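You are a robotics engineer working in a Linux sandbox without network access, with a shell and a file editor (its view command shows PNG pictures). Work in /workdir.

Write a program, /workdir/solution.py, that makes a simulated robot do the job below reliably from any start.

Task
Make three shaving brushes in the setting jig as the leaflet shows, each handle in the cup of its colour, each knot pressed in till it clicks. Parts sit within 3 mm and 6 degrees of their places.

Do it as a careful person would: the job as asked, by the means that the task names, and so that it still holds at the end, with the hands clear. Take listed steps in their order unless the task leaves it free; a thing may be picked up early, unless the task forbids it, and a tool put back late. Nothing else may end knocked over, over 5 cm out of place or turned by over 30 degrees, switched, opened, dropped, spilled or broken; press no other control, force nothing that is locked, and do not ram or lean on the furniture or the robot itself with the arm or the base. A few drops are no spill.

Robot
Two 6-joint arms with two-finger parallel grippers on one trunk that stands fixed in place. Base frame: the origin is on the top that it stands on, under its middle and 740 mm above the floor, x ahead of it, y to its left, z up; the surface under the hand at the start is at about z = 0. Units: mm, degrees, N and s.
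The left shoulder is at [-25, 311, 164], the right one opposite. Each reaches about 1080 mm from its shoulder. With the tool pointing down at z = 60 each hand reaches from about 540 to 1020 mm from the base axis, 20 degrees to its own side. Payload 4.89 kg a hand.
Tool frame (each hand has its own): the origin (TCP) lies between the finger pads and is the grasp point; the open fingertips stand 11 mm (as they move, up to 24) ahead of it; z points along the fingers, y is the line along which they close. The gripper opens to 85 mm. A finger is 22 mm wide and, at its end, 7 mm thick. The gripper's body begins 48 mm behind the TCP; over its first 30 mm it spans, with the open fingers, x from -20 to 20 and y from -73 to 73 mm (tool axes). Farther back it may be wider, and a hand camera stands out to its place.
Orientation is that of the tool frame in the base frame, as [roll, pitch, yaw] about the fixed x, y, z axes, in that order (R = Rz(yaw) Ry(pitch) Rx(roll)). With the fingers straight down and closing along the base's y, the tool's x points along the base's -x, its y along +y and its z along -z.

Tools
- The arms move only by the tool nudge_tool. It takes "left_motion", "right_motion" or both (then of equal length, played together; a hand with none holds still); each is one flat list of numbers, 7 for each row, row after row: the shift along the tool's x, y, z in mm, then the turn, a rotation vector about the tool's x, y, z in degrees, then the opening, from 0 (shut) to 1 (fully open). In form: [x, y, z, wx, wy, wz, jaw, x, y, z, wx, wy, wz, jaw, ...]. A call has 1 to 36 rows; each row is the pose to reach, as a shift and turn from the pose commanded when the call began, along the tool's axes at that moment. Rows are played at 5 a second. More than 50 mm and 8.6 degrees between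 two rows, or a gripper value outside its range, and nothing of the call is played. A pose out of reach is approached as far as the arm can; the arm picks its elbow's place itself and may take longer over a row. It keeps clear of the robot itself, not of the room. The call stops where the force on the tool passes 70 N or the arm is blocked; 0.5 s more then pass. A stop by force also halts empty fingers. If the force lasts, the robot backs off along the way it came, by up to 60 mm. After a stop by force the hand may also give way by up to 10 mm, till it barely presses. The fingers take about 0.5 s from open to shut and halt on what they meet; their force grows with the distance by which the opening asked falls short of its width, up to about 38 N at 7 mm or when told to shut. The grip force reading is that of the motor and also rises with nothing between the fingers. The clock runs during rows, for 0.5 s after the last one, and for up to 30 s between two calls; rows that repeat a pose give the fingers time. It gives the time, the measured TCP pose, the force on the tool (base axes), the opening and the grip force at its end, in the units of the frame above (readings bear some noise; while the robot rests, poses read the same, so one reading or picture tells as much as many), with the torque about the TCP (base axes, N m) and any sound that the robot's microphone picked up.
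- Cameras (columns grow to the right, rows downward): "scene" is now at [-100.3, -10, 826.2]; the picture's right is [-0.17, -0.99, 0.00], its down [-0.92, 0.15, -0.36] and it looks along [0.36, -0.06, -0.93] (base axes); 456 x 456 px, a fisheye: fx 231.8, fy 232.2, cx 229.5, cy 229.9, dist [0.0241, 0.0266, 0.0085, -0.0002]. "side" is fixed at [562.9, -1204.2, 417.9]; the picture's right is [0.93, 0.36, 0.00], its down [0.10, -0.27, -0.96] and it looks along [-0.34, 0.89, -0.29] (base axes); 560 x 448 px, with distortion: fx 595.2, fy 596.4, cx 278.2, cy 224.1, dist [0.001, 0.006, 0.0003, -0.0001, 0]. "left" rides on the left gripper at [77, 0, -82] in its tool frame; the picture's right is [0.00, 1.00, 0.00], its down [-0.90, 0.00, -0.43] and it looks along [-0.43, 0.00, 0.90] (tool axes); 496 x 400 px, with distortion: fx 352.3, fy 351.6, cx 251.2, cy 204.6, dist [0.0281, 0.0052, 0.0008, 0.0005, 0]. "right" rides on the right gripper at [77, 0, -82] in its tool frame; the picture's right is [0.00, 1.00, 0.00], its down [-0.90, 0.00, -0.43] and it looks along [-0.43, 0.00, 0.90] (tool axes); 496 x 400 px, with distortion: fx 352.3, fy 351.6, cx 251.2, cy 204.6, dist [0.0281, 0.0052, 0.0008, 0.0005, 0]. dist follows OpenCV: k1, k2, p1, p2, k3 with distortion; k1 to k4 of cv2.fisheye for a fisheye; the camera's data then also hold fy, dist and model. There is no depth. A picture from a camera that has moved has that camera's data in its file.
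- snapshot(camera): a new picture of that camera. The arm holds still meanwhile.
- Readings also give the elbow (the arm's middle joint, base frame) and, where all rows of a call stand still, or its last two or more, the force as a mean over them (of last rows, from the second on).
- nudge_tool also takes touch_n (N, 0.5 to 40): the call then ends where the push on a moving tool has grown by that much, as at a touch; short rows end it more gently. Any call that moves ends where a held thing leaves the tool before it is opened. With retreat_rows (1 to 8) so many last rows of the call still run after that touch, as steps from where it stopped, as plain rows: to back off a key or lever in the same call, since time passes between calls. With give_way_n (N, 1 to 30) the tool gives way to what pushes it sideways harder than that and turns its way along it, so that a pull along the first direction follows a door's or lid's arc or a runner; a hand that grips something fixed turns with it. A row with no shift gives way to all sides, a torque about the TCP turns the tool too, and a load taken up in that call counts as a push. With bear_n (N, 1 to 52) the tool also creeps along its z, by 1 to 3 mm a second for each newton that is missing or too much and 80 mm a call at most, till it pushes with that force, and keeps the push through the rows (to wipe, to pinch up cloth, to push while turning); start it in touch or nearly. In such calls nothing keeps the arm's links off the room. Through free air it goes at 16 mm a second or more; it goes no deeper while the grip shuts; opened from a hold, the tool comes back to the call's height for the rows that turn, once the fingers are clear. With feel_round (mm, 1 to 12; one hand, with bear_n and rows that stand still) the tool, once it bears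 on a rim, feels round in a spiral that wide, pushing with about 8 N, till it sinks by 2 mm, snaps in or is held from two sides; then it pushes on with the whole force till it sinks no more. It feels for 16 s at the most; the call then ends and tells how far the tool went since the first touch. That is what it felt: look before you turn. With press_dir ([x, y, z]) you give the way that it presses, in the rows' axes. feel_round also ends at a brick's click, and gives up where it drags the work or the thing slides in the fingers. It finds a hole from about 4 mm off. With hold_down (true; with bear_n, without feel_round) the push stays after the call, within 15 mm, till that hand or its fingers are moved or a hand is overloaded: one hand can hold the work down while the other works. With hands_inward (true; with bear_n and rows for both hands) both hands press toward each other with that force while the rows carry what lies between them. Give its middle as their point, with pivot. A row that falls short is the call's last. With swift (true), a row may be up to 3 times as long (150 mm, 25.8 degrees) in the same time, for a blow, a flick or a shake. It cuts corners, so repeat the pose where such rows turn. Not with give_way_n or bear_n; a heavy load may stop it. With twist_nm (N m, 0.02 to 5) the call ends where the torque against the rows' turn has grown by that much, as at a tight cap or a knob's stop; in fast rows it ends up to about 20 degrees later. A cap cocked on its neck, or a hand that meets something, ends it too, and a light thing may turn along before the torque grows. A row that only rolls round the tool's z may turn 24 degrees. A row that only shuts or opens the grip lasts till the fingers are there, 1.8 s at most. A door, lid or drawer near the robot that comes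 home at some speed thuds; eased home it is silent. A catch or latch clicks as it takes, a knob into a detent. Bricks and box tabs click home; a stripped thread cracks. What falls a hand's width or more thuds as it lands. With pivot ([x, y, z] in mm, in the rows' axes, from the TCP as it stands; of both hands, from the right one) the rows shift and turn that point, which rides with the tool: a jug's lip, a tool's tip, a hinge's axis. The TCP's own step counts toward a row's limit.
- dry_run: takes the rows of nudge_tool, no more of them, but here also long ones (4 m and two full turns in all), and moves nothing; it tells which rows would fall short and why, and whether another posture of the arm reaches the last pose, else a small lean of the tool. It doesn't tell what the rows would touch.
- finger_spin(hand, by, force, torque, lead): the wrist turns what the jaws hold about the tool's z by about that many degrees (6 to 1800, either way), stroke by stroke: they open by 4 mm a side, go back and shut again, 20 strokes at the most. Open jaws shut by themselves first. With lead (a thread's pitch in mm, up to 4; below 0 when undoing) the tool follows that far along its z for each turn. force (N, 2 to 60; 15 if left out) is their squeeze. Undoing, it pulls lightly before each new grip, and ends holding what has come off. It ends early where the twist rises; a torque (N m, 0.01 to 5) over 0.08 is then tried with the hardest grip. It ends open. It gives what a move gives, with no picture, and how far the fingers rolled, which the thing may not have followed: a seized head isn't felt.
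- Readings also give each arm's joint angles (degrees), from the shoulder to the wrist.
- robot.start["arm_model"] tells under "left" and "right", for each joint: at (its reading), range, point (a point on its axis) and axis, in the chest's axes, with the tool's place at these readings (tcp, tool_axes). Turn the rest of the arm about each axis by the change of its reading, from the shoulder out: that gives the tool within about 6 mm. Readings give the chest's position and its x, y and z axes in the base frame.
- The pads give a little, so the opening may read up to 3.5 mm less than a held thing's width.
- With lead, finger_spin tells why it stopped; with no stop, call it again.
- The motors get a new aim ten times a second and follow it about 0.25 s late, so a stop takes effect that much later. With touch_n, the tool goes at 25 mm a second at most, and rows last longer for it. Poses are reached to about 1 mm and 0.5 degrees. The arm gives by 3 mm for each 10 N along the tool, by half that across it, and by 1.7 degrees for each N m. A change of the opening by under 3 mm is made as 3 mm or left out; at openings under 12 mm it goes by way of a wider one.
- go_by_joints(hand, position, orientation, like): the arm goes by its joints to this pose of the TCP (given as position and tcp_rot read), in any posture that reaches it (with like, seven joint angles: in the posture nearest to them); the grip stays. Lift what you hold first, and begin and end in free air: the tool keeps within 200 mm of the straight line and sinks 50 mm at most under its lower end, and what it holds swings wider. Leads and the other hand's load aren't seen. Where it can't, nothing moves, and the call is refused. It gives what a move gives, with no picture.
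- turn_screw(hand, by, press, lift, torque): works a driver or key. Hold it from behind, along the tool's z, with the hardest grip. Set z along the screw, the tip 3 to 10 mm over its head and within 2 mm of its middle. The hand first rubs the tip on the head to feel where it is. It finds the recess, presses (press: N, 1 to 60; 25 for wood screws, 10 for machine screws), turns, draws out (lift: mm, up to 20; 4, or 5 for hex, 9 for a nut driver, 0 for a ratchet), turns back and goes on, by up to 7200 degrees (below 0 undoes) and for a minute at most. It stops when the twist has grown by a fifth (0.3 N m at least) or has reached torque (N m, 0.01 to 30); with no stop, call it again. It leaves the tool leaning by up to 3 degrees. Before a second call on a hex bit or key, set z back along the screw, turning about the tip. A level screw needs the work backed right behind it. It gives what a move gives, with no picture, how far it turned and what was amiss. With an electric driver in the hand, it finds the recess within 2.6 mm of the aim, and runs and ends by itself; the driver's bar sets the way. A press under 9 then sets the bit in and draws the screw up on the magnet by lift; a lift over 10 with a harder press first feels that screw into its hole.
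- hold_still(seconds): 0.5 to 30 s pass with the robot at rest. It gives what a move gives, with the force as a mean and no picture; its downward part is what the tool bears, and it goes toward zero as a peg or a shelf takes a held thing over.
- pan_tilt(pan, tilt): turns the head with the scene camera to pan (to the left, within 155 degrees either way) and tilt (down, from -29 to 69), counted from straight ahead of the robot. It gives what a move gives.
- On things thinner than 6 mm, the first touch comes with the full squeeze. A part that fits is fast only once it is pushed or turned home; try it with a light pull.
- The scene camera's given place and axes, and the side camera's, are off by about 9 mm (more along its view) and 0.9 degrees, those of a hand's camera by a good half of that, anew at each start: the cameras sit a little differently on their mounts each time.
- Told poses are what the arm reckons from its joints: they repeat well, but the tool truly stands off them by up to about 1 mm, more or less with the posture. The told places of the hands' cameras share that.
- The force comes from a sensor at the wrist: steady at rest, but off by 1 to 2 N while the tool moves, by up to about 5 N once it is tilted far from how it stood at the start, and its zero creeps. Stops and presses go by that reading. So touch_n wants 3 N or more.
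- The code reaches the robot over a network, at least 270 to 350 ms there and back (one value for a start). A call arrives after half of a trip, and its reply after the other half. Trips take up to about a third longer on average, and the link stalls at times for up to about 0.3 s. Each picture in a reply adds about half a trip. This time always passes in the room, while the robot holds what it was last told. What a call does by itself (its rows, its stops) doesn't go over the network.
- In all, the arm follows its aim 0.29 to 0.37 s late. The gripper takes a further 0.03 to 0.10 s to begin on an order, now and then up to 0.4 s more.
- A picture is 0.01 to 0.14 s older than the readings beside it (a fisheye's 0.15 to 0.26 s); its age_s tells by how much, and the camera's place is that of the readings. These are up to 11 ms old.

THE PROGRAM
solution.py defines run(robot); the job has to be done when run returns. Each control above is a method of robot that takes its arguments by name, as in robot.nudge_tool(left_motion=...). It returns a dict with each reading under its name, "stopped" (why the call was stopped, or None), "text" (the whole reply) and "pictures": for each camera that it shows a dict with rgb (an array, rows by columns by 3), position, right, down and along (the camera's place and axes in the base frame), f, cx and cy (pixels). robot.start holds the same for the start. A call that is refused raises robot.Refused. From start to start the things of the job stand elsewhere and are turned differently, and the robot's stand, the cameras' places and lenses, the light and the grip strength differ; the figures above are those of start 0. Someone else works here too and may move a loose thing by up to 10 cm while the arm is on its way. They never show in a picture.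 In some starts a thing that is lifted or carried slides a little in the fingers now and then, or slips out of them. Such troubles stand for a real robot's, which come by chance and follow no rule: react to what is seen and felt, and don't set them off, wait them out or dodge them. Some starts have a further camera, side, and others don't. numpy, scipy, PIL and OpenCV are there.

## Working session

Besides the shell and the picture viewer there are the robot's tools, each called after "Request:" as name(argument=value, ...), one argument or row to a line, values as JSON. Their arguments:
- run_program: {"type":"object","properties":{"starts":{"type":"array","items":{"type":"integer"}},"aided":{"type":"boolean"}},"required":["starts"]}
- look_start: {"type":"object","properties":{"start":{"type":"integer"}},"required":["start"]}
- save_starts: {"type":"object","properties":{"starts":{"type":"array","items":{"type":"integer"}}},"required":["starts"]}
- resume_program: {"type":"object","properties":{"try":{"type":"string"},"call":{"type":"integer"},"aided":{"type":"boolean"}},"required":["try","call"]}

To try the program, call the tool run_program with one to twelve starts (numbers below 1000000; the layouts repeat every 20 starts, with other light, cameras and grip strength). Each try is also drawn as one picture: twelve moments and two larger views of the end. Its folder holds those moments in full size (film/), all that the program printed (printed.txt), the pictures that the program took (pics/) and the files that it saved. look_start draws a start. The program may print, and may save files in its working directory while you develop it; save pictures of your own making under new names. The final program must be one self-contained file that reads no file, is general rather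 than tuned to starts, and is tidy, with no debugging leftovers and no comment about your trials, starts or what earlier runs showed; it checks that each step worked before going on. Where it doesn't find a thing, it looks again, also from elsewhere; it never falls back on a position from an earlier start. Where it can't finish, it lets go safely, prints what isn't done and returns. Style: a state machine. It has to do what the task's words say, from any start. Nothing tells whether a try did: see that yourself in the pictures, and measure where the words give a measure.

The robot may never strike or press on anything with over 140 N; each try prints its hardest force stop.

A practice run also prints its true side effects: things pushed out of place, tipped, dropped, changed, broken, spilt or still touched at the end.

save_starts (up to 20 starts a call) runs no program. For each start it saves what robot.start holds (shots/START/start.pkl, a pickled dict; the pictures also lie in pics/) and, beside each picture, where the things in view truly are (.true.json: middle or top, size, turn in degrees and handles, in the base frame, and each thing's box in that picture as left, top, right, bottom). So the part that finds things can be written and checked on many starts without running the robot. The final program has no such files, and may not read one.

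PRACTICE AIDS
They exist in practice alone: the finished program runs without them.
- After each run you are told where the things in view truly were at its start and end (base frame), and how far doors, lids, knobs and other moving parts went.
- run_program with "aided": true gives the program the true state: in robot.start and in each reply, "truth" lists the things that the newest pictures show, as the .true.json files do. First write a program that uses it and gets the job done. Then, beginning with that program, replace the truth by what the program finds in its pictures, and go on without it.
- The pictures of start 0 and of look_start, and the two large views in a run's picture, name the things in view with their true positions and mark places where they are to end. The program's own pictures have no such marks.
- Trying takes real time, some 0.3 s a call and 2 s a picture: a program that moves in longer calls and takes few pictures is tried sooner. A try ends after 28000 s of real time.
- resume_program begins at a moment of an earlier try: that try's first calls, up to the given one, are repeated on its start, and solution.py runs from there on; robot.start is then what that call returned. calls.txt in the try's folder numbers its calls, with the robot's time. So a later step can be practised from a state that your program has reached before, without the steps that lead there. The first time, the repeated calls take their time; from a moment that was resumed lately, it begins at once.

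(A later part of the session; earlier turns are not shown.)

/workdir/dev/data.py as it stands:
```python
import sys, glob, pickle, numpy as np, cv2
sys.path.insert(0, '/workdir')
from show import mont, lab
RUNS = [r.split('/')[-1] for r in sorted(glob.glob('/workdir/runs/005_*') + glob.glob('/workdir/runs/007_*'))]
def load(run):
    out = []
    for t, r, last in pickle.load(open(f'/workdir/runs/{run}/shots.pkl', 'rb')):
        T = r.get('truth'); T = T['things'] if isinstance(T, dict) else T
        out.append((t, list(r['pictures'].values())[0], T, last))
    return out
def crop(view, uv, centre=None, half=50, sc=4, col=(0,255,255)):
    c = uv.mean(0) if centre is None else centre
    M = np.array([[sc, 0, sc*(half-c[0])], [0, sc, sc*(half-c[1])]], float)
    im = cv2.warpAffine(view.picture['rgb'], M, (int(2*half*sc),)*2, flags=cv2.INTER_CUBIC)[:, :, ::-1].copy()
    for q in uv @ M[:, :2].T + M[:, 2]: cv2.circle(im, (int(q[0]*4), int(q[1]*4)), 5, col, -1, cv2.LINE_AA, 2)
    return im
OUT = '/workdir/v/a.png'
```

```bash
cd /workdir && sed -n 290,530p src/d_job.py; cat dev/mod.py dev/ed.py dev/sv.py dev/tr.py
```

```text
        hand, thing = self.hand, self.thing
        near = np.vstack([self.obstacles(), thing.surface])
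        height = max(near[apart(near, thing.middle) < 130][:, 2].max() + 50, self.floor + 110)
        outward = (thing.middle - hand.base) * FLAT
        over = level(hand.base + unit(outward) * max(np.linalg.norm(outward), 255), height)
        aside = np.cross(UP, unit(outward))
        hand.open_to(64)
        views = []
        for position in (over + 55 * aside * np.sign(aside @ (hand.aim - over)) + 25 * UP, over):
            self.go_to(position, attitude(self.yaw))
            views.append(hand.look())
        kind, before = thing.kind, thing.middle
        match = triangulate(views, kind.shape, kind.cue, [thing.pose], self.floor)
        if match.score < 1.9 or match.pose.tilt > 1:
            other = triangulate(views, kind.shape, kind.cue, variants(kind.shape, thing.pose), self.floor)
            match = other if other.score > match.score + 0.1 else match
        if match.score < kind.least:
            self.doubted.append(thing)
            raise Trouble(f"the {kind.name} is no longer where it was seen")
        thing.pose = match.pose
        if kind.shape is KNOT:
            thing.kind = knot_kind(views[1], thing.pose)
        return self.grasp if thing.kind == kind and np.linalg.norm(thing.middle - before) < 6 else self.choose

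    def plan_grasp(self):
        """The tool's pose, the place of the grip on the part's axis, and the part's width there.

        The fingers close across the part, with the tool as nearly along its axis as there is room for.
        A part that lies against something is taken by its ends.
        """
        pose, kind, obstacles = self.thing.pose, self.thing.kind, self.obstacles()
        support, along = self.thing.surface[:, 2].min(), yaw_of(pose.axis)
        yaws = [*(self.yaw + np.arange(-120, 121, 15)), along, along + 180]
        ways = [(0, yaw, lean, kind.grip, HELD) for yaw, lean in product(yaws, (0, 8, -8, 16, 25, 35, 45))
                if abs(heading(yaw + 90) @ pose.axis) < 0.15]
        if pose.tilt > 60:
            ways += [(150, along + side, lean, kind.shape.height / 2, kind.shape.height)
                     for side, lean in product((-90, 90), (0, 20))]
        options = []
        for cost, yaw, lean, grip, width in ways:
            rotation, turned = attitude(yaw, lean), angle(heading(yaw), heading(self.yaw))
            cost += angle(-rotation[:, 2], pose.axis) + turned / 30
            sunk = support + 1.5 - lowest(finger_boxes(width, width), pose.at(grip), rotation)
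            for more, margin in product((0, 5, 10), (6, 1.5)):
                back = max(sunk / -rotation[2, 2], 0) + more
                if back < fingertip(width) - 2 and turned <= 135:
                    position = pose.at(grip) - back * rotation[:, 2]
                    options.append((cost + more + 2 * (6 - margin), position, rotation, grip, width, margin))
        for _, position, rotation, grip, width, margin in sorted(options, key=lambda option: option[0]):
            if self.fits(position, rotation, width, obstacles, margin):
                return position, rotation, grip, width
        raise Trouble(f"there is no room to take the {kind.name}")

    def grasp(self):
        hand, thing, kind = self.hand, self.thing, self.thing.kind
        position, rotation, grip, self.width = self.plan_grasp()
        hand.open_to(opening_for(self.width))
        self.go_to(position - 45 * rotation[:, 2], rotation)
        if hand.move(position, pace=4, touch_n=6):
            if np.linalg.norm(hand.position - position) > 6:
                raise Trouble(f"the fingers met something on their way to the {kind.name}")
            hand.move(hand.position - 3 * rotation[:, 2])
        match = locate(hand.look(), kind.shape, kind.cue, [thing.pose], 4)
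        if match.score < kind.least - 0.2 or apart(match.pose.at(grip), thing.pose.at(grip)) > 4:
            raise Trouble(f"the {kind.name} is not between the fingers")
        hand.move(opening=0, rest=3)
        hand.clicks, self.trials = 0, 0
        self.load = match.pose.into(hand.position, hand.rotation)
        self.load.foot[1] -= self.load.at(grip)[1]
        self.doubted.append(thing)
        self.check_grip()
        self.doubted = []
        if kind.shape is KNOT and apart(thing.pose.foot, self.cups[self.todo[0][0]]) < 5:
            return self.press
        return self.carry if angle(self.load.axis, -UP) < 10 else self.set_down

    def set_down(self):
        """Stands the load on a free place to take it anew; if the grip does not allow that, lays it along the jig."""
        hand, shape, obstacles = self.hand, self.thing.kind.shape, self.obstacles()
        known = [*self.cups.values(), *(foot for _, foot in self.laid_out)]
        board = cv2.convexHull(np.float32(known)[:, :2].copy())
        spots = [spot for spot in level(self.jig, self.floor) + lattice((300, 15), (300, 15))[:, :3]
                 if cv2.pointPolygonTest(board, tuple(spot[:2]), True) > -25]
        spots.sort(key=lambda spot: apart(spot, hand.aim) / 10 - min(apart(obstacles, spot).min(), 75))
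        holds = [attitude(self.yaw + yaw) for yaw in (0, 90, -90)]
        holds = [hold for hold in holds if abs(hold @ self.load.axis @ heading(self.yaw)) < 0.3] or holds
        holds.sort(key=lambda hold: np.linalg.norm(turn_between(hand.rotation, hold)))
        for spot, hold in product(spots[:40], holds):
            held = hold @ self.load.axis
            rest = max(rests(shape, spot, lying=angle(held, UP) > 55), key=lambda pose: pose.axis @ held)
            rotation = swing(held, rest.axis) @ hold
            position = rest.foot - rotation @ self.load.foot
            if self.fits(position + 2 * UP, rotation, self.width, obstacles, 8):
                break
        else:
            raise Trouble("there is no free place to set the part down")
        self.cruise([position], rotation, max(hand.aim[2], position[2]) + 20)
        hand.move(position + 20 * UP, pace=25)
        hand.move(position - 10 * UP, pace=2.5, touch_n=5)
        self.let_go()
        self.thing.pose = rest
        return self.choose

    def let_go(self):
        hand = self.hand
        hand.move(hand.position, opening=opening_for(self.width), rest=2)
        self.load = None
        hand.move(hand.aim - 65 * hand.rotation[:, 2], pace=20)

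    # ------------------------------------------------------------------ states: fitting a part

    def hold_at(self, foot):
        """The tool's pose that has the load upright with its foot at that point."""
        rotation = attitude(self.yaw)
        if angle(self.load.axis, -UP) > 1.5:
            rotation = swing(rotation @ self.load.axis, UP) @ rotation
        return foot - rotation @ self.load.foot, rotation

    def carry(self):
        """Takes the load low along the jig, not over it, to a place beside its cup."""
        hand, (cup, kind) = self.hand, self.todo[0]
        position, rotation = self.hold_at(self.cups[cup] + (kind.rim + 12) * UP + STAND_OFF * heading(self.yaw))
        row = heading(self.yaw + 90)
        abreast = np.clip((hand.aim - self.jig) @ row, -130, 130)
        self.cruise([position + (abreast - (position - self.jig) @ row) * row, position], rotation, hand.aim[2] + 18)
        hand.move(position, rotation, pace=20)
        return self.aim

    def aim(self):
        """Measures, in one picture, how the load sits in the fingers and where it has to go."""
        hand, (cup, kind) = self.hand, self.todo[0]
        self.check_grip()
        view = hand.look()
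        if kind.shape is KNOT:
            shape, moves, slack = PLUG, lattice((0, 1), (1.5, 1.5), (1.5, 1.5), (15, 1.5), (9, 1.5)), [0.7, 0.7, 1, 6, 4]
        else:
            shape, slack = kind.shape, [0.7, 0.5, 5, 2, 3]
            moves = lattice((1.5, 1.5), (0, 1), (12, 1.5), (3, 3), (9, 3)) + [0, 0, 6, 0, 0, 0]
        to_base = np.kron(np.eye(2), hand.rotation.T)
        expected = self.load.out_of(hand.position, hand.rotation)
        slack = np.eye(5, 6) * np.c_[slack] @ to_base
        match = best(rate(view, shape, kind.cue, fit([view], shape, rough.pose, slack, kind.grip, expected))
                     for rough in search(view, shape, kind.cue, expected, moves @ to_base, kind.grip))
        if match.edges < 0.35:
            raise Trouble(f"the {kind.name} is not seen in the fingers")
        self.load = match.pose.into(hand.position, hand.rotation)
        if kind.shape is HANDLE:
            match = locate(view, CUP, cup, [Pose(self.cups[cup], UP)], 4)
            self.target, seen = match.pose.foot, match.edges > 0.45
        else:
            top, evenness = centre_of_rings(view, self.placed[cup, HANDLES[cup]].pose.at(54.5), (9.3, 14.5))
            self.target, seen = level(top, self.cups[cup][2]), evenness > 0.15
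        if not seen:
            raise Trouble(f"the place for the {kind.name} is not seen")
        return self.insert

    def insert(self):
        """Lowers the load till it touches; if that is on the rim and not on the seat, backs off to aim again."""
        hand, (cup, kind) = self.hand, self.todo[0]
        shift = turn(self.yaw * UP) @ [*TRIAL_SHIFTS[self.trials], 0]
        position, rotation = self.hold_at(self.target + shift)
        hand.move(position + (kind.rim + 12) * UP, rotation, pace=15, rest=0)
        hand.move(position + (kind.rim + 7) * UP, pace=5)
        if apart(hand.position, position) > 0.7:
            hand.move(position + (kind.rim + 6) * UP, pace=5)
        touched = hand.move(position + (kind.seat - 8) * UP, pace=2, touch_n=10 if kind.shape is KNOT else 5)
        self.check_grip()
        if touched and hand.position[2] - position[2] - kind.seat < (4.5 if kind.shape is KNOT else 3):
            return self.press if kind.shape is KNOT else self.release
        return self.back_off

    def back_off(self):
        hand, (cup, kind) = self.hand, self.todo[0]
        position, rotation = self.hold_at(self.cups[cup] + (kind.rim + 12) * UP + STAND_OFF * heading(self.yaw))
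        hand.move(level(hand.aim, position[2]), pace=4)
        hand.move(position, rotation, pace=15)
        self.trials += 1
        return self.aim if self.trials < len(TRIAL_SHIFTS) else self.set_down

    def press(self):
        hand = self.hand
        for _ in range(10):
            if hand.clicks or hand.force[2] > 38:
                break
            hand.move(hand.aim - 2 * UP, rest=2)
        if hand.clicks:
            self.clicked.add(self.todo[0][0])
        hand.move(level(hand.aim, hand.position[2]), pace=4)
        return self.release

    def release(self):
        self.let_go()
        self.loose.remove(self.thing)
        return self.check

    def seated(self):
        """Looks at the present step's place; gives the part as it sits there, or None."""
        cup, kind = self.todo[0]
        pose = Pose(self.cups[cup] + kind.seat * UP, UP)
        self.go_to(pose.at(kind.shape.height + 75), attitude(self.yaw))
        match = locate(self.hand.look(), kind.shape, kind.cue, [pose], 1.5)
        good = match.score > kind.least and match.material > 0.03 and apart(match.pose.foot, pose.foot) < 5
        return Thing(kind, match.pose, match.score) if good else None

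    def accept(self, seated):
        """Ticks the step off; a knot that has not clicked is taken again where it sits, to be pressed."""
        if seated.kind.shape is KNOT and self.todo[0][0] not in self.clicked:
            self.loose.append(seated)
        else:
            self.placed[self.todo.pop(0)], self.fetches = seated, 0
        return self.choose

    def check(self):
        seated = self.seated()
        if not seated:
            raise Trouble(f"the {self.thing.kind.name} is not seen in its place")
        return self.accept(seated)

    # ------------------------------------------------------------------ states: troubles and the end

    def recover(self):
        """Sets down a part that is still held; otherwise draws back to look anew."""
        hand = self.hand
        hand.move(rest=2)
        if self.load and hand.gap > 5:
            return self.set_down
        self.load = None
        hand.move(hand.aim - 30 * hand.rotation[:, 2], pace=15)
        return self.survey if self.cups else self.make_room

    def finish(self):
        if self.load:
            self.hand.move(level(self.hand.aim, self.floor), pace=3, touch_n=5)
            self.let_go()
        self.hand.rise_to(300)
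        return None


def run(robot):
    Job(robot).run()
import sys, pickle
for f in ('a_geometry','b_sight','c_hand','d_job'): exec(open(f'/workdir/src/{f}.py').read())
from data import *
np.set_printoptions(precision=2,suppress=True,linewidth=200)
res = pickle.load(open('/workdir/dev/cal.pkl','rb'))
def offset(run): return (res[run][1]-[[310,-300,21],[310,-380,21],[310,-460,21.]]).mean(0)*[1,1,0]
def tool(l): return np.array(l['right_position']), Rotation.from_euler('xyz',l['right_tcp_rot'],degrees=True).as_matrix()
def fingers(P,R,gap): return [P+corners(b)@R.T for b in finger_boxes(gap,gap)]
def mkview(run,p,l,mask=True):
    P,R=tool(l); return View(p,res[run][0],fingers(P,R,l['right_finger_gap']) if mask else [])
def shots(run): return pickle.load(open(f'/workdir/runs/{run}/shots.pkl','rb'))
def sview(s,mount=None): return View(s['pic'],s['mount'] if mount is None else mount,fingers(s['position'],s['rotation'],s['gap']))
def things(s):
    T=s['truth']; return T['things'] if isinstance(T,dict) else T
def edit(p, *pairs):
    p='/workdir/src/'+p; s=open(p).read()
    for a,b in pairs:
        if isinstance(a,tuple):
            i=s.index(a[0]); j=s.index(a[1],i) if a[1] else len(s); s=s[:i]+b+s[j:]
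        else:
            assert s.count(a)==1,(p,a,s.count(a))
            s=s.replace(a,b)
    open(p,'w').write(s)
from mod import *
S=shots(sys.argv[1]); ims=[lab(S[int(i)]['pic']['rgb'][:,:,::-1].copy(),f"{i} {S[int(i)]['state']}") if 0 else S[int(i)]['pic']['rgb'][:,:,::-1].copy() for i in sys.argv[2:]]
for im,i in zip(ims,sys.argv[2:]): cv2.putText(im,f"{i} {S[int(i)]['state']}",(5,15),0,.5,(0,255,255),1)
n=3 if len(ims)!=4 else 2
while len(ims)%n and len(ims)>n: ims.append(ims[0]*0)
cv2.imwrite(OUT,np.vstack([np.hstack(ims[i:i+n]) for i in range(0,len(ims),n)]))
from mod import *
S=shots(sys.argv[1]); last={}
for i,s in enumerate(S):
    for t in things(s) or []:
        n=t['name']
        if n=='brass collar' or 'centre' not in t: continue
        c=np.array(t['centre'])
        if n in last and np.linalg.norm(c-last[n])>3 and (len(sys.argv)<3 or sys.argv[2] in n): print(i,s['t'],s['state'],n,last[n],'->',c,t.get('tilt'),'tcp',s['position'])
        last[n]=c
```

```bash
cd /workdir && ls runs | tail -20; grep -n "TROUBLE" runs/013_start9/log.txt | head -5; n=$(grep -n "fell 32" runs/013_start9/log.txt | head -1 | cut -d: -f1); sed -n "$((n-22)),$((n+22))p" runs/013_start9/log.txt | cut -c1-220
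```

```text
007_start20
007_start9
009_start14
010_start12
010_start14
010_start3
011_start12
011_start16
011_start19
011_start3
011_start5
011_start7
012_start16
012_start5
012_start7
012_start9
013_start10
013_start11
013_start5
013_start9
56:TROUBLE the held thing left the tool
309:TROUBLE the held thing left the tool
387:TROUBLE the held thing left the tool
414:TROUBLE the arm fell 32 mm short
441:TROUBLE the arm fell 27 mm short
  t=434.7 n=2 p=[320.4, -598.2, 199.0] r=[173.3, 0.2, 179.9] F=[0.3, -0.5, 0.1] gap=0.0  
  t=436.7 n=2 p=[320.4, -598.3, 198.9] r=[173.3, 0.2, 179.9] F=[0.3, -0.5, 0.2] gap=85.0  
  t=438.6 n=5 p=[356.2, -650.7, 254.4] r=[-179.9, -19.7, -179.8] F=[0.1, 0.4, 1.8] gap=85.0  
  SNAP 54
= brown knot [390.0, -595.0, 42.0] 0 2.39; black knot [249.0, -595.0, 42.0] 0 2.32; white knot [319.0, -705.0, 25.0] 81 1.69
choose ('black', 'white knot')
approach ('black', 'white knot')
  t=441.3 n=2 p=[356.2, -650.6, 254.3] r=[-179.9, -19.7, -179.8] F=[0.1, 0.3, 1.7] gap=64.0  
  t=442.9 n=3 p=[359.4, -669.0, 254.7] r=[180.0, 0.1, -179.8] F=[-0.3, 0.1, 0.5] gap=64.0  
  t=445.1 n=6 p=[358.7, -667.2, 150.3] r=[179.8, 0.0, -179.8] F=[0.2, 0.1, 1.0] gap=64.0  
  SNAP 55
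  t=447.0 n=2 p=[317.8, -704.9, 150.6] r=[179.8, 0.1, -179.8] F=[0.2, -0.1, 0.4] gap=64.0  
  t=448.8 n=3 p=[318.1, -705.1, 125.0] r=[179.8, 0.0, 179.9] F=[0.6, -0.2, 0.6] gap=64.0  
  SNAP 56
  ~ triangulate [ 318.  -737.7   18. ] tilt 77 e 0.44 m 0.55
  ~ triangulate [ 315.4 -729.7   21.3] tilt 82 e 0.43 m 0.56
= [ 318.  -737.7   18. ] [-0.    0.97  0.22]
grasp ('black', 'white knot')
  dry every row is in reach
  t=451.6 n=2 p=[318.1, -705.1, 124.8] r=[179.8, 0.0, 179.7] F=[0.6, -0.2, 0.7] gap=52.1  
  t=455.6 n=15 p=[317.9, -647.1, 125.5] r=[179.8, -45.0, -90.0] F=[0.2, 2.9, 1.2] gap=52.1  
  t=457.0 n=4 p=[318.3, -647.0, 97.6] r=[179.8, -45.1, -90.1] F=[-0.4, 2.9, 2.4] gap=52.1  
TROUBLE the arm fell 32 mm short
recover ('black', 'white knot')
  t=458.6 n=3 p=[318.2, -646.9, 97.6] r=[179.8, -45.1, -90.1] F=[-0.6, 3.0, 2.3] gap=52.1  
  t=460.4 n=4 p=[317.6, -625.9, 119.0] r=[179.8, -45.1, -90.1] F=[-0.3, 2.2, 1.5] gap=52.1  
survey ('black', 'white knot')
  t=462.0 n=3 p=[317.2, -625.5, 199.5] r=[179.7, -45.0, -90.0] F=[0.1, 3.0, 1.8] gap=52.1  
  t=463.6 n=2 p=[317.4, -625.6, 199.4] r=[179.8, -45.1, -90.1] F=[-0.1, 3.0, 1.6] gap=85.0  
  t=467.5 n=15 p=[356.0, -650.8, 254.4] r=[180.0, -20.1, -179.7] F=[-0.3, -0.2, 2.2] gap=85.0  
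  SNAP 57
= black knot [249.0, -594.0, 42.0] 0 2.31; brown knot [390.0, -595.0, 42.0] 0 2.11; white knot [319.0, -706.0, 25.0] 81 1.69
choose ('black', 'white knot')
approach ('black', 'white knot')
  t=470.4 n=2 p=[356.1, -650.8, 254.4] r=[-180.0, -20.1, -179.6] F=[-0.1, -0.1, 2.1] gap=64.0  
  t=472.0 n=3 p=[360.0, -669.1, 254.4] r=[-179.9, 0.1, -179.7] F=[0.4, -0.1, 1.0] gap=64.0  
  t=474.1 n=6 p=[359.9, -668.8, 150.5] r=[-180.0, 0.0, 179.8] F=[0.4, -0.2, 1.0] gap=64.0  
  SNAP 58
  t=476.0 n=2 p=[319.7, -705.5, 150.6] r=[179.9, 0.1, 179.8] F=[0.4, 0.1, 1.0] gap=64.0  
  t=477.6 n=3 p=[319.4, -706.4, 125.0] r=[-180.0, 0.0, 179.8] F=[0.7, -0.7, 1.1] gap=64.0  
  SNAP 59
  ~ triangulate [ 318.  -738.    17.4] tilt 75 e 0.49 m 0.59
  ~ triangulate [ 318.  -734.4   19.2] tilt 82 e 0.49 m 0.60
= [ 318.  -738.    17.4] [0.   0.97 0.26]
grasp ('black', 'white knot')
```

```bash
cd /workdir && python - <<'E'
import pickle,glob
f=sorted(glob.glob('shots/*/start.pkl'))[0]
s=pickle.load(open(f,'rb'))
import pprint
pprint.pprint(s['arm_model']['right'],width=200)
print([k for k in s])
E
tail -30 runs/013_start9/calls.txt | cut -c1-250
```

```text
{'at': [-72.35, -7.92, 0.0, 100.86, 92.96, 90.0, -72.34],
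 'axis': [[0.0, 0.0, 1.0], [0.9529, 0.3031, 0.0], [0.0, 0.0, 0.0], [0.9529, 0.3031, 0.0], [-0.9529, -0.3031, 0.0], [-0.3031, 0.953, -0.0003], [0.0001, -0.0003, -1.0]],
 'point': [[60.0, -420.0, 0.0], [191.5, -378.2, 0.0], [191.5, -378.2, 0.0], [48.9, -362.1, 421.0], [167.6, -735.1, 400.8], [288.6, -696.6, 400.8], [318.9, -792.0, 300.9]],
 'range': [[-170.0, 170.0], [-95.0, 112.0], [0.0, 0.0], [2.0, 164.0], [-66.0, 273.0], [-170.0, 170.0], [-175.0, 175.0]],
 'slides': [False, False, False, False, False, False, False],
 'tcp': [318.9, -792.0, 158.8],
 'tool_axes': [[-1.0, 0.0003, -0.0001], [0.0003, 1.0, -0.0003], [0.0001, -0.0003, -1.0]]}
['stopped', 'text', 'time_s', 'left_position', 'left_tcp_rot', 'left_ft_force', 'left_ft_torque', 'left_finger_gap', 'left_grip_force', 'left_joint angles', 'left_elbow', 'right_position', 'right_tcp_rot', 'right_ft_force', 'right_ft_torque', 'right_finger_gap', 'right_grip_force', 'right_joint angles', 'right_elbow', 'chest position', 'chest axes', 'head pan, tilt', 'pictures', 'arm_model']
310 516.5 s nudge_tool
311 518.1 s nudge_tool
312 519.3 s nudge_tool
313 520.9 s nudge_tool
314 522.1 s nudge_tool
315 523.6 s nudge_tool
316 524.8 s nudge_tool
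317 526.4 s nudge_tool
318 527.6 s nudge_tool
319 529.2 s nudge_tool
320 530.3 s nudge_tool
321 531.9 s nudge_tool
322 533.1 s nudge_tool
323 534.7 s nudge_tool
324 535.9 s nudge_tool
325 537.5 s nudge_tool
326 538.7 s nudge_tool
327 540.2 s nudge_tool
328 541.5 s nudge_tool
329 543.1 s nudge_tool
330 544.2 s nudge_tool
331 545.8 s nudge_tool
332 547.0 s nudge_tool
333 548.6 s nudge_tool
334 549.7 s nudge_tool
335 551.3 s nudge_tool
336 552.5 s nudge_tool
337 554.1 s nudge_tool
338 555.3 s nudge_tool
339 557.5 s nudge_tool
```

```bash
cd /workdir && sed -n 437,480p runs/013_start9/log.txt | cut -c1-200; tail -8 runs/013_start9/log.txt | cut -c1-200; cat runs/013_start9/printed.txt | head -30
```

```text
  dry every row is in reach
  t=480.4 n=2 p=[319.4, -706.4, 125.1] r=[180.0, 0.0, -179.7] F=[0.0, -0.4, 1.2] gap=52.1  
  t=484.4 n=15 p=[317.8, -649.8, 125.4] r=[-179.8, -45.1, -90.3] F=[0.2, 3.3, 2.0] gap=52.1  
  t=485.8 n=4 p=[318.2, -650.0, 92.3] r=[-179.7, -45.1, -90.4] F=[-0.2, 2.3, 2.0] gap=52.1  
TROUBLE the arm fell 27 mm short
recover ('black', 'white knot')
  t=487.4 n=3 p=[318.2, -650.0, 92.5] r=[-179.7, -45.1, -90.4] F=[-0.1, 2.3, 2.0] gap=52.1  
  t=488.6 n=4 p=[318.4, -649.0, 94.2] r=[-179.7, -45.1, -90.4] F=[-0.5, 2.6, 1.9] gap=52.1  
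TROUBLE the arm fell 28 mm short
recover ('black', 'white knot')
  t=490.2 n=3 p=[318.4, -649.0, 94.2] r=[-179.7, -45.1, -90.4] F=[-0.2, 2.5, 2.0] gap=52.1  
  t=491.4 n=4 p=[318.4, -649.0, 94.2] r=[-179.7, -45.1, -90.4] F=[-0.2, 2.5, 2.0] gap=52.1  
TROUBLE the arm fell 30 mm short
recover ('black', 'white knot')
  t=492.9 n=3 p=[318.4, -649.0, 94.2] r=[-179.7, -45.1, -90.4] F=[-0.2, 2.5, 2.1] gap=52.1  
  t=494.1 n=4 p=[318.4, -649.0, 94.2] r=[-179.7, -45.1, -90.4] F=[-0.2, 2.7, 2.0] gap=52.1  
TROUBLE the arm fell 30 mm short
recover ('black', 'white knot')
  t=495.7 n=3 p=[318.4, -649.0, 94.2] r=[-179.7, -45.1, -90.4] F=[-0.2, 2.4, 1.9] gap=52.1  
  t=496.9 n=4 p=[318.4, -649.0, 94.2] r=[-179.7, -45.1, -90.4] F=[-0.3, 2.4, 2.0] gap=52.1  
TROUBLE the arm fell 30 mm short
recover ('black', 'white knot')
  t=498.5 n=3 p=[318.4, -649.0, 94.2] r=[-179.7, -45.1, -90.4] F=[-0.3, 2.5, 1.9] gap=52.1  
  t=499.7 n=4 p=[318.4, -649.0, 94.2] r=[-179.7, -45.1, -90.4] F=[-0.3, 2.6, 2.0] gap=52.1  
TROUBLE the arm fell 30 mm short
recover ('black', 'white knot')
  t=501.2 n=3 p=[318.4, -649.0, 94.2] r=[-179.7, -45.1, -90.4] F=[-0.2, 2.6, 1.9] gap=52.1  
  t=502.4 n=4 p=[318.4, -649.0, 94.2] r=[-179.7, -45.1, -90.4] F=[-0.2, 2.5, 2.1] gap=52.1  
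TROUBLE the arm fell 30 mm short
recover ('black', 'white knot')
  t=504.1 n=3 p=[318.4, -649.0, 94.2] r=[-179.7, -45.1, -90.4] F=[-0.4, 2.5, 2.0] gap=52.1  
  t=505.4 n=4 p=[318.4, -649.0, 94.2] r=[-179.7, -45.1, -90.4] F=[-0.2, 2.4, 2.0] gap=52.1  
TROUBLE the arm fell 30 mm short
recover ('black', 'white knot')
  t=506.9 n=3 p=[318.4, -649.0, 94.2] r=[-179.7, -45.1, -90.4] F=[-0.3, 2.6, 1.9] gap=52.1  
  t=508.1 n=4 p=[318.4, -649.0, 94.2] r=[-179.7, -45.1, -90.4] F=[-0.3, 2.5, 2.0] gap=52.1  
TROUBLE the arm fell 30 mm short
recover ('black', 'white knot')
  t=509.7 n=3 p=[318.4, -649.0, 94.2] r=[-179.7, -45.1, -90.4] F=[-0.3, 2.3, 2.1] gap=52.1  
  t=511.0 n=4 p=[318.4, -649.0, 94.2] r=[-179.7, -45.1, -90.4] F=[-0.3, 2.1, 2.2] gap=52.1  
TROUBLE the arm fell 30 mm short
recover ('black', 'white knot')
  t=512.6 n=3 p=[318.4, -649.0, 94.2] r=[-179.7, -45.1, -90.4] F=[-0.3, 2.5, 1.9] gap=52.1  
  t=513.7 n=4 p=[318.4, -649.0, 94.2] r=[-179.7, -45.1, -90.4] F=[-0.3, 2.6, 2.0] gap=52.1  
  t=552.5 n=4 p=[318.4, -649.0, 94.2] r=[-179.7, -45.1, -90.4] F=[-0.2, 2.4, 2.2] gap=52.1  
TROUBLE the arm fell 30 mm short
recover ('black', 'white knot')
  t=554.1 n=3 p=[318.4, -649.0, 94.2] r=[-179.7, -45.1, -90.4] F=[-0.4, 2.6, 2.3] gap=52.1  
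  t=555.3 n=4 p=[318.4, -649.0, 94.2] r=[-179.7, -45.1, -90.4] F=[-0.4, 2.5, 2.3] gap=52.1  
TROUBLE the arm fell 30 mm short
finish ('black', 'white knot')
  t=557.5 n=6 p=[318.4, -648.7, 300.1] r=[-179.7, -45.1, -90.4] F=[-0.2, 2.6, 1.9] gap=52.1  
DROP black handle [389.2, -179.1, 125.9] tilt 0
carry: the held thing left the tool
DROP collar [291.3, -159.3, 107.9] tilt 0
carry: the held thing left the tool
DROP white knot [320.5, -595.1, 143.3] tilt 7
carry: the held thing left the tool
grasp: the arm fell 32 mm short
grasp: the arm fell 27 mm short
recover: the arm fell 28 mm short
recover: the arm fell 30 mm short
recover: the arm fell 30 mm short
recover: the arm fell 30 mm short
recover: the arm fell 30 mm short
recover: the arm fell 30 mm short
recover: the arm fell 30 mm short
recover: the arm fell 30 mm short
recover: the arm fell 30 mm short
recover: the arm fell 30 mm short
recover: the arm fell 30 mm short
recover: the arm fell 30 mm short
recover: the arm fell 30 mm short
recover: the arm fell 30 mm short
recover: the arm fell 30 mm short
recover: the arm fell 30 mm short
recover: the arm fell 30 mm short
recover: the arm fell 30 mm short
recover: the arm fell 30 mm short
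recover: the arm fell 30 mm short
recover: the arm fell 30 mm short
recover: the arm fell 30 mm short
```

```bash
cd /workdir && python - <<'E'
import json,glob
for f in sorted(glob.glob('shots/*/pics/*scene*.true.json'))[:30]:
    T=json.load(open(f)); T=T['things'] if isinstance(T,dict) else T
    for t in T:
        if 'leaflet' in t['name'] : print(f.split('/')[1], {k:v for k,v in t.items() if k not in('box','name')})
print([t['name'] for t in T])
E
cat dev/t31.py
```

```text
0 {'centre': [610.0, -345.0, 133.0], 'size': [420.0, 193.0, 265.0], 'yaw': -91.0, 'tilt': 0, 'foot_top_z': [0.0, 265.0]}
1 {'centre': [613.0, -387.0, 133.0], 'size': [420.0, 193.0, 265.0], 'yaw': -89.0, 'tilt': 0, 'foot_top_z': [0.0, 265.0]}
10 {'centre': [612.0, -390.0, 133.0], 'size': [420.0, 193.0, 265.0], 'yaw': -89.0, 'tilt': 0, 'foot_top_z': [0.0, 265.0]}
1007 {'centre': [605.0, -364.0, 133.0], 'size': [420.0, 193.0, 265.0], 'yaw': -91.0, 'tilt': 0, 'foot_top_z': [0.0, 265.0]}
12 {'centre': [615.0, -395.0, 133.0], 'size': [420.0, 193.0, 265.0], 'yaw': -90.0, 'tilt': 0, 'foot_top_z': [0.0, 265.0]}
125 {'centre': [608.0, -422.0, 133.0], 'size': [420.0, 193.0, 265.0], 'yaw': -88.0, 'tilt': 0, 'foot_top_z': [0.0, 265.0]}
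13 {'centre': [612.0, -361.0, 133.0], 'size': [420.0, 193.0, 265.0], 'yaw': -88.0, 'tilt': 0, 'foot_top_z': [0.0, 265.0]}
146 {'centre': [612.0, -384.0, 133.0], 'size': [420.0, 193.0, 265.0], 'yaw': -90.0, 'tilt': 0, 'foot_top_z': [0.0, 265.0]}
16 {'centre': [613.0, -401.0, 133.0], 'size': [420.0, 193.0, 265.0], 'yaw': -89.0, 'tilt': 0, 'foot_top_z': [0.0, 265.0]}
18 {'centre': [600.0, -380.0, 133.0], 'size': [420.0, 193.0, 265.0], 'yaw': -90.0, 'tilt': 0, 'foot_top_z': [0.0, 265.0]}
19 {'centre': [600.0, -380.0, 133.0], 'size': [420.0, 193.0, 265.0], 'yaw': -90.0, 'tilt': 0, 'foot_top_z': [0.0, 265.0]}
2 {'centre': [607.0, -386.0, 133.0], 'size': [420.0, 193.0, 265.0], 'yaw': -89.0, 'tilt': 0, 'foot_top_z': [0.0, 265.0]}
2008 {'centre': [605.0, -382.0, 133.0], 'size': [420.0, 193.0, 265.0], 'yaw': -89.0, 'tilt': 0, 'foot_top_z': [0.0, 265.0]}
30009 {'centre': [617.0, -376.0, 133.0], 'size': [420.0, 193.0, 265.0], 'yaw': -90.0, 'tilt': 0, 'foot_top_z': [0.0, 265.0]}
4 {'centre': [613.0, -359.0, 133.0], 'size': [420.0, 193.0, 265.0], 'yaw': -89.0, 'tilt': 0, 'foot_top_z': [0.0, 265.0]}
400010 {'centre': [612.0, -390.0, 133.0], 'size': [420.0, 193.0, 265.0], 'yaw': -89.0, 'tilt': 0, 'foot_top_z': [0.0, 265.0]}
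6 {'centre': [612.0, -384.0, 133.0], 'size': [420.0, 193.0, 265.0], 'yaw': -90.0, 'tilt': 0, 'foot_top_z': [0.0, 265.0]}
62 {'centre': [607.0, -386.0, 133.0], 'size': [420.0, 193.0, 265.0], 'yaw': -89.0, 'tilt': 0, 'foot_top_z': [0.0, 265.0]}
7 {'centre': [605.0, -364.0, 133.0], 'size': [420.0, 193.0, 265.0], 'yaw': -91.0, 'tilt': 0, 'foot_top_z': [0.0, 265.0]}
8 {'centre': [605.0, -382.0, 133.0], 'size': [420.0, 193.0, 265.0], 'yaw': -89.0, 'tilt': 0, 'foot_top_z': [0.0, 265.0]}
['black handle', 'brass collar', 'red handle', 'brass collar', 'green handle', 'brass collar', 'white bristle knot', 'brown bristle knot', 'black bristle knot', 'blue work t-shirt']
from mod import *
import glob
R={}
for run in [r.split('/')[-1] for r in sorted(glob.glob('/workdir/runs/01[1-2]_*'))]:
    if run=='012_start9': continue
    for i,s in enumerate(shots(run)):
        if s['state'] not in ('check','look_in_seat'): continue
        v=sview(s); T=things(s)
        for cup,f in s['cups'].items():
            if apart(f,s['position'])>20: continue
            for kind,nm in ((HANDLES[cup],'handle'),(BRASS,'collar'),(KNOTS['white'],'knot')):
                p=Pose(f+kind.seat*UP,UP); has=[any(n in t['name'] and 'centre' in t and apart(np.array(t['centre']),f)<4 for t in T) for n in('handle','collar','knot')]
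                k=('handle','collar','knot').index(nm)
                if sum(has) not in (k,k+1): continue
                m=locate(v,kind.shape,kind.cue,[p],1.5); R.setdefault((nm,has[k]),[]).append((m.edges,m.material,m.score,apart(m.pose.foot,f)))
for k,v in R.items(): v=np.array(v); print(k,len(v),v.min(0),np.median(v,0),v.max(0))
```

View /workdir/start0/pics/000_side.png

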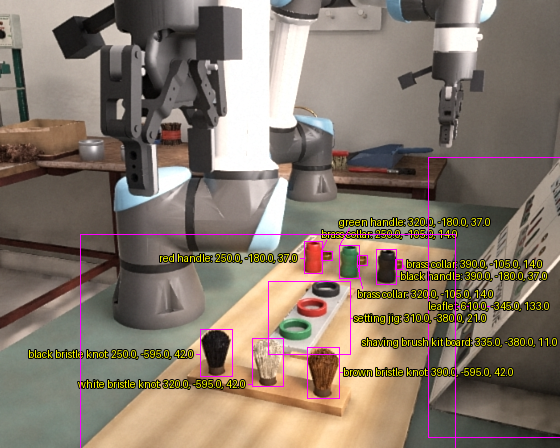

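```bash
cd /workdir/dev && python tr.py 013_start5 | cut -c1-170 | head -20; grep -n "= \[ *\(49\|50\)" ../runs/013_start5/log.txt | head; python t31.py
```

```text
15 91.1 aim black handle [ 390. -180.   37.] -> [ 362. -299.   72.] 1 tcp [ 362.2 -299.5   88.6]
16 105.5 check black handle [ 362. -299.   72.] -> [ 310. -301.   49.] 0 tcp [ 309.9 -299.8  151.4]
20 140.6 survey red handle [ 250. -180.   37.] -> [ 499. -250.   25.] 90 tcp [ 356.3 -420.4  254.1]
24 172.8 grasp red handle [ 499. -250.   25.] -> [ 509. -254.   18.] 89 tcp [ 499.4 -225.6   35.9]
24 172.8 grasp leaflet [ 608. -422.  133.] -> [ 620. -449.  133.] 0 tcp [ 499.4 -225.6   35.9]
31 234.6 survey leaflet [ 620. -449.  133.] -> [ 623. -458.  133.] 0 tcp [ 356.3 -189.1  254.5]
44 351.7 approach red handle [ 510. -256.   17.] -> [ 416. -213.   37.] 0 tcp [ 442.8 -263.   150.8]
47 372.6 aim red handle [ 416. -213.   37.] -> [ 361. -380.   73.] 0 tcp [ 361.  -379.7   89.4]
48 387.1 check red handle [ 361. -380.   73.] -> [ 310. -380.   49.] 0 tcp [ 310.1 -380.3  150.3]
52 414.4 aim green handle [ 320. -180.   37.] -> [ 362. -459.   72.] 0 tcp [ 362.4 -459.8   88.5]
53 428.9 check green handle [ 362. -459.   72.] -> [ 310. -460.   49.] 0 tcp [ 309.7 -460.   150.9]
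91 720.8 aim white bristle knot [ 320. -595.   42.] -> [ 361. -300.  121.] 1 tcp [ 360.9 -300.3  145.5]
92 743.3 check white bristle knot [ 361. -300.  121.] -> [ 310. -301.   98.] 0 tcp [ 309.1 -300.1  205.5]
96 779.8 survey brown bristle knot [ 390. -595.   42.] -> [ 398. -501.   24.] 81 tcp [ 355.5 -419.5  254.1]
100 824.8 approach brown bristle knot [ 398. -501.   24.] -> [ 426. -441.   24.] 81 tcp [ 412.1 -495.4  150.9]
105 872.1 approach brown bristle knot [ 426. -441.   24.] -> [ 415. -439.   42.] 0 tcp [ 418.1 -385.6  150.9]
108 893.0 aim brown bristle knot [ 415. -439.   42.] -> [ 361. -380.  121.] 0 tcp [ 361.8 -380.3  145. ]
109 915.2 check brown bristle knot [ 361. -380.  121.] -> [ 310. -379.   98.] 0 tcp [ 309.5 -380.5  205.8]
113 943.0 aim black bristle knot [ 250. -595.   42.] -> [ 359. -460.  120.] 13 tcp [ 362.8 -459.7  145.4]
114 965.2 check black bristle knot [ 359. -460.  120.] -> [ 310. -460.   98.] 0 tcp [ 309.4 -460.3  205.4]
126:= [ 499.4 -278.1   27. ] [-0.01  1.   -0.02]
158:= [ 509.5 -281.7   18.5] [-0.01  1.   -0.  ]
170:= [ 508.9 -282.2   20.3] [ 0.    1.   -0.02]
212:= [ 509.4 -284.    19.6] [ 0.01  1.   -0.03]
242:= [ 509.6 -284.3   18.9] [ 0.02  1.   -0.02]
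254:= [ 509.4 -283.9   19.1] [ 0.02  1.   -0.02]
('handle', True) 27 [0.62 0.27 1.63 0.06] [0.72 0.56 1.95 0.7 ] [0.81 0.63 2.2  3.07]
('collar', False) 27 [0.38 0.   0.76 0.13] [0.43 0.   0.85 1.35] [0.5  0.   1.   3.54]
('collar', True) 31 [0.79 0.06 1.71 0.06] [0.89 0.41 2.21 0.89] [0.91 0.59 2.39 1.39]
('knot', False) 31 [ 0.06 -0.03  0.17  3.12] [0.17 0.05 0.39 4.52] [0.31 0.12 0.67 7.23]
('knot', True) 27 [0.25 0.5  0.99 0.26] [0.47 0.63 1.59 0.89] [0.69 0.7  2.07 1.82]
```

```bash
cd /workdir/dev && sed -n 120,262p ../runs/013_start5/log.txt | cut -c1-150; python sv.py 013_start5 22 23 24 26 27 28
```

```text
  SNAP 22
  t=159.1 n=2 p=[498.9, -250.5, 144.5] r=[179.9, -0.1, -180.0] F=[-0.1, 0.5, 1.0] gap=64.4  
  t=160.6 n=3 p=[499.6, -250.7, 119.2] r=[-180.0, 0.0, -180.0] F=[0.0, 0.3, 1.3] gap=64.4  
  SNAP 23
  ~ triangulate [ 499.4 -278.1   27. ] tilt 91 e 0.64 m 0.94
  ~ triangulate [ 499.4 -278.1   27. ] tilt 91 e 0.64 m 0.94
= [ 499.4 -278.1   27. ] [-0.01  1.   -0.02]
grasp ('red', 'red handle')
  dry every row is in reach
  t=163.5 n=2 p=[499.5, -250.7, 119.3] r=[-180.0, 0.0, -180.0] F=[0.3, 0.0, 1.1] gap=52.4  
  t=167.5 n=15 p=[499.2, -194.9, 118.6] r=[-179.9, -44.9, -89.9] F=[1.8, 3.3, 0.8] gap=52.4  
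  t=169.3 n=4 p=[498.8, -194.5, 67.1] r=[-179.9, -44.9, -90.0] F=[1.8, 3.8, 1.1] gap=52.4  
  t=172.8 n=13 p=[499.4, -225.6, 35.9] r=[-179.7, -44.9, -90.0] F=[2.5, 5.1, 2.5] gap=52.4  
  SNAP 24
  ~ locate [ 502.8 -281.3   27. ] tilt 91 e 0.25 m 0.54
TROUBLE the red handle is not between the fingers
recover ('red', 'red handle')
  t=175.0 n=3 p=[499.3, -225.6, 35.9] r=[-179.7, -44.9, -90.0] F=[2.8, 4.8, 2.1] gap=52.4  
  t=176.7 n=4 p=[498.8, -204.6, 56.5] r=[-179.9, -44.9, -90.0] F=[1.6, 3.4, 0.6] gap=52.4  
survey ('red', 'red handle')
  t=178.6 n=5 p=[498.6, -205.6, 199.2] r=[-179.8, -44.8, -90.0] F=[1.9, 3.4, 0.7] gap=52.4  
  t=180.2 n=2 p=[498.6, -205.5, 199.3] r=[-179.9, -44.9, -90.0] F=[1.9, 3.5, 0.8] gap=85.2  
  t=184.2 n=15 p=[355.4, -189.6, 254.2] r=[179.8, -20.1, 179.9] F=[0.5, -0.8, 1.2] gap=85.2  
  SNAP 25
  t=190.2 n=7 p=[354.6, -419.5, 254.0] r=[179.7, -20.1, 180.0] F=[-0.2, -0.8, 1.5] gap=85.2  
  SNAP 26
= green handle [320.0, -180.0, 37.0] 0 2.63; collar [320.0, -105.0, 14.0] 0 2.59; collar [390.0, -105.0, 14.0] 0 2.54; collar [250.0, -105.0, 14.0] 0 
choose ('red', 'red handle')
approach ('red', 'red handle')
  t=196.5 n=2 p=[354.5, -419.4, 254.0] r=[-179.9, -19.8, 179.8] F=[-0.2, -1.1, 1.3] gap=64.4  
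  t=198.4 n=5 p=[524.5, -304.6, 254.5] r=[180.0, -0.2, -180.0] F=[0.5, 0.1, 0.6] gap=64.4  
  t=200.6 n=6 p=[524.3, -305.6, 144.1] r=[179.9, -0.1, -180.0] F=[-0.1, 0.0, 1.1] gap=64.4  
  SNAP 27
  t=202.4 n=2 p=[505.6, -254.0, 144.0] r=[-179.8, 0.1, 179.9] F=[0.8, -0.1, 0.6] gap=64.4  
  t=203.8 n=2 p=[505.4, -253.1, 118.8] r=[-179.9, 0.0, 179.9] F=[0.2, -0.4, 0.9] gap=64.4  
  SNAP 28
  ~ triangulate [ 509.5 -281.7   18.5] tilt 90 e 0.64 m 0.90
  ~ triangulate [ 509.5 -281.7   18.5] tilt 90 e 0.64 m 0.90
= [ 509.5 -281.7   18.5] [-0.01  1.   -0.  ]
choose ('red', 'red handle')
approach ('red', 'red handle')
  t=205.9 n=1 p=[505.5, -253.7, 143.9] r=[-179.9, 0.0, 179.9] F=[0.1, 0.2, 1.2] gap=64.4  
  t=207.3 n=2 p=[490.2, -202.1, 143.9] r=[-179.8, 0.0, 179.9] F=[0.5, 0.0, 1.0] gap=64.4  
  t=208.6 n=2 p=[490.2, -202.4, 143.9] r=[-179.9, 0.0, 179.9] F=[0.7, -0.1, 1.0] gap=64.4  
  SNAP 29
  t=210.5 n=2 p=[509.4, -254.5, 143.4] r=[180.0, 0.0, 179.9] F=[0.7, 0.9, 1.1] gap=64.4  
  t=211.9 n=2 p=[509.5, -254.1, 119.0] r=[-179.9, 0.0, 179.9] F=[0.2, 0.2, 1.1] gap=64.4  
  SNAP 30
  ~ triangulate [ 508.9 -282.2   20.3] tilt 91 e 0.70 m 0.82
  ~ triangulate [ 508.9 -282.2   20.3] tilt 91 e 0.69 m 0.82
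= [ 508.9 -282.2   20.3] [ 0.    1.   -0.02]
grasp ('red', 'red handle')
  dry every row is in reach
  t=214.8 n=2 p=[509.5, -254.2, 119.1] r=[-179.9, 0.0, 179.9] F=[0.2, -0.5, 1.1] gap=52.4  
  t=218.8 n=15 p=[509.2, -198.5, 119.1] r=[179.8, -45.0, -89.9] F=[2.2, 3.3, 1.1] gap=52.4  
  t=220.6 n=4 p=[509.3, -198.7, 60.5] r=[-179.8, -44.8, -90.0] F=[2.4, 3.7, 1.0] gap=52.4  
  t=223.8 n=13 p=[508.9, -224.9, 33.9] r=[-179.7, -44.8, -90.0] F=[2.2, 3.2, 0.7] gap=52.4 TOUCH 
TROUBLE the fingers met something on their way to the red handle
recover ('red', 'red handle')
  t=225.4 n=3 p=[508.8, -224.9, 33.9] r=[-179.8, -44.8, -89.9] F=[2.0, 3.6, 0.7] gap=52.4  
  t=227.2 n=4 p=[508.9, -203.6, 55.3] r=[-179.7, -44.8, -90.0] F=[2.2, 3.1, 0.7] gap=52.4  
survey ('red', 'red handle')
  t=229.1 n=5 p=[508.8, -203.4, 199.1] r=[-179.7, -44.8, -90.0] F=[2.2, 3.8, 0.6] gap=52.4  
  t=230.7 n=2 p=[508.9, -203.4, 199.0] r=[-179.8, -44.8, -90.0] F=[2.1, 3.9, 0.6] gap=85.2  
  t=234.6 n=15 p=[356.3, -189.1, 254.5] r=[-179.8, -20.1, 179.7] F=[0.3, -1.0, 0.8] gap=85.2  
  SNAP 31
  t=241.8 n=7 p=[355.2, -419.3, 254.9] r=[-179.9, -20.1, 179.8] F=[-0.1, -0.6, 1.1] gap=85.2  
  SNAP 32
= green handle [320.0, -180.0, 37.0] 0 2.63; collar [390.0, -105.0, 14.0] 0 2.55; collar [320.0, -105.0, 14.0] 0 2.53; collar [250.0, -105.0, 14.0] 0 
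choose ('red', 'red handle')
approach ('red', 'red handle')
  t=247.7 n=2 p=[355.3, -419.3, 254.9] r=[-179.8, -20.1, 179.8] F=[0.0, -0.5, 1.0] gap=64.4  
  t=249.7 n=5 p=[524.7, -306.1, 254.4] r=[180.0, -0.3, -180.0] F=[0.0, -0.1, 0.1] gap=64.4  
  t=251.8 n=6 p=[524.4, -306.9, 144.3] r=[179.9, -0.1, 180.0] F=[0.1, 0.4, 1.0] gap=64.4  
  SNAP 33
  t=253.7 n=2 p=[504.8, -254.4, 144.5] r=[180.0, 0.0, 180.0] F=[0.6, 0.3, 0.4] gap=64.4  
  t=255.3 n=3 p=[505.8, -254.4, 119.2] r=[179.9, -0.1, 180.0] F=[0.3, 0.7, 0.9] gap=64.4  
  SNAP 34
  ~ triangulate [ 510.1 -283.8   17.8] tilt 91 e 0.60 m 0.92
  ~ triangulate [ 510.1 -283.8   17.8] tilt 91 e 0.60 m 0.92
= [ 510.1 -283.8   17.8] [ 0.    1.   -0.02]
choose ('red', 'red handle')
approach ('red', 'red handle')
  t=257.4 n=1 p=[505.1, -254.9, 143.5] r=[179.9, 0.0, 180.0] F=[0.1, 0.1, 0.7] gap=64.4  
  t=258.8 n=2 p=[491.4, -204.4, 143.7] r=[180.0, -0.1, 180.0] F=[0.4, 0.5, 0.6] gap=64.4  
  t=260.1 n=2 p=[491.4, -204.7, 143.8] r=[179.9, -0.1, 180.0] F=[0.2, 0.3, 0.6] gap=64.4  
  SNAP 35
  t=262.1 n=2 p=[510.3, -256.7, 144.5] r=[-179.9, 0.2, 180.0] F=[0.2, 0.6, 0.6] gap=64.4  
  t=263.7 n=3 p=[510.2, -256.2, 119.4] r=[-179.8, 0.2, 180.0] F=[0.2, 0.4, 1.1] gap=64.4  
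  SNAP 36
  ~ triangulate [ 509.4 -284.    19.6] tilt 92 e 0.68 m 0.91
  ~ triangulate [ 509.4 -284.    19.6] tilt 92 e 0.68 m 0.91
= [ 509.4 -284.    19.6] [ 0.01  1.   -0.03]
grasp ('red', 'red handle')
  dry every row is in reach
  t=266.6 n=2 p=[510.2, -256.2, 119.4] r=[-179.8, 0.2, 180.0] F=[0.5, -0.1, 1.0] gap=52.4  
  t=270.6 n=15 p=[510.0, -200.2, 119.0] r=[179.8, -45.1, -90.0] F=[2.2, 3.3, 0.4] gap=52.4  
  t=272.4 n=4 p=[510.3, -200.5, 58.9] r=[179.9, -45.1, -90.1] F=[2.0, 3.5, 1.0] gap=52.4  
  t=275.7 n=13 p=[510.2, -227.2, 32.4] r=[179.9, -45.1, -90.1] F=[2.1, 3.2, 0.4] gap=52.4 TOUCH 
TROUBLE the fingers met something on their way to the red handle
recover ('red', 'red handle')
  t=277.2 n=3 p=[510.2, -227.1, 32.5] r=[179.9, -45.1, -90.1] F=[2.2, 3.8, 0.4] gap=52.4  
  t=279.0 n=4 p=[510.1, -206.1, 53.8] r=[179.9, -45.1, -90.1] F=[1.9, 3.4, 0.5] gap=52.4  
survey ('red', 'red handle')
  t=281.0 n=5 p=[509.9, -206.2, 199.1] r=[-179.9, -44.9, -90.1] F=[2.0, 3.9, -0.1] gap=52.4  
  t=282.6 n=2 p=[510.0, -206.2, 199.0] r=[-179.9, -45.0, -90.1] F=[2.0, 3.9, 0.5] gap=85.2  
  t=286.5 n=15 p=[354.9, -190.7, 253.4] r=[179.8, -19.9, -179.9] F=[-0.1, -0.8, 1.2] gap=85.2  
  SNAP 37
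  t=292.8 n=7 p=[355.9, -420.8, 253.0] r=[179.7, -20.0, -179.9] F=[0.2, -0.8, 1.0] gap=85.2  
  SNAP 38
= green handle [320.0, -180.0, 37.0] 0 2.65; collar [319.0, -105.0, 14.0] 0 2.54; collar [390.0, -105.0, 14.0] 0 2.52; collar [249.0, -105.0, 14.0] 0 
choose ('red', 'red handle')
approach ('red', 'red handle')
  t=298.3 n=2 p=[356.0, -420.8, 253.0] r=[179.8, -20.0, -179.9] F=[0.2, -0.6, 0.7] gap=64.4  
  t=300.3 n=5 p=[524.5, -306.3, 254.0] r=[-179.9, -0.3, -179.9] F=[0.5, 0.0, 0.5] gap=64.4  
  t=302.4 n=6 p=[524.2, -305.9, 144.0] r=[180.0, -0.1, -179.9] F=[0.4, 0.3, 0.8] gap=64.4  
  SNAP 39
  t=304.3 n=2 p=[505.1, -254.7, 144.2] r=[-179.9, 0.0, -179.9] F=[1.1, -0.3, 0.8] gap=64.4  
  t=305.9 n=3 p=[505.3, -255.2, 119.1] r=[180.0, -0.1, -179.9] F=[0.1, -0.1, 0.8] gap=64.4  
  SNAP 40
  ~ triangulate [ 509.6 -284.3   18.9] tilt 91 e 0.65 m 0.91
  ~ triangulate [ 509.6 -284.3   18.9] tilt 91 e 0.65 m 0.91
= [ 509.6 -284.3   18.9] [ 0.02  1.   -0.02]
choose ('red', 'red handle')
approach ('red', 'red handle')
  t=308.2 n=1 p=[505.1, -255.0, 144.0] r=[-180.0, 0.1, -179.9] F=[0.3, -0.2, 0.4] gap=64.4  
  t=309.6 n=2 p=[491.2, -204.6, 143.6] r=[-179.9, 0.1, -179.9] F=[0.4, 0.5, 0.7] gap=64.4  
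  t=310.9 n=2 p=[491.2, -204.8, 143.6] r=[179.9, 0.1, -179.9] F=[0.4, 0.0, 0.5] gap=64.4  
  SNAP 41
  t=312.8 n=2 p=[509.8, -257.6, 143.6] r=[179.8, 0.0, -179.9] F=[0.2, 0.4, 0.6] gap=64.4  
  t=314.1 n=2 p=[510.2, -257.2, 119.2] r=[180.0, 0.1, -179.9] F=[0.3, -0.1, 0.8] gap=64.4  
  SNAP 42
  ~ triangulate [ 509.4 -283.9   19.1] tilt 91 e 0.68 m 0.87
  ~ triangulate [ 509.4 -283.9   19.1] tilt 91 e 0.68 m 0.87
= [ 509.4 -283.9   19.1] [ 0.02  1.   -0.02]
grasp ('red', 'red handle')
  dry every row is in reach
  t=317.1 n=2 p=[510.2, -257.2, 119.2] r=[179.9, 0.1, -179.9] F=[0.0, -0.2, 1.0] gap=52.4  
  t=321.1 n=15 p=[510.3, -200.3, 119.0] r=[-179.9, -44.9, -90.2] F=[1.7, 3.3, 0.9] gap=52.4  
  t=322.9 n=4 p=[510.5, -200.3, 58.9] r=[179.9, -44.9, -90.2] F=[2.2, 3.5, 0.7] gap=52.4  
  t=326.3 n=13 p=[510.2, -228.3, 31.3] r=[179.8, -44.9, -90.1] F=[2.4, 3.0, 1.6] gap=52.4 TOUCH 
  t=327.6 n=2 p=[509.8, -225.9, 33.2] r=[179.9, -44.9, -90.2] F=[2.1, 3.1, 0.9] gap=52.4  
  SNAP 43
```

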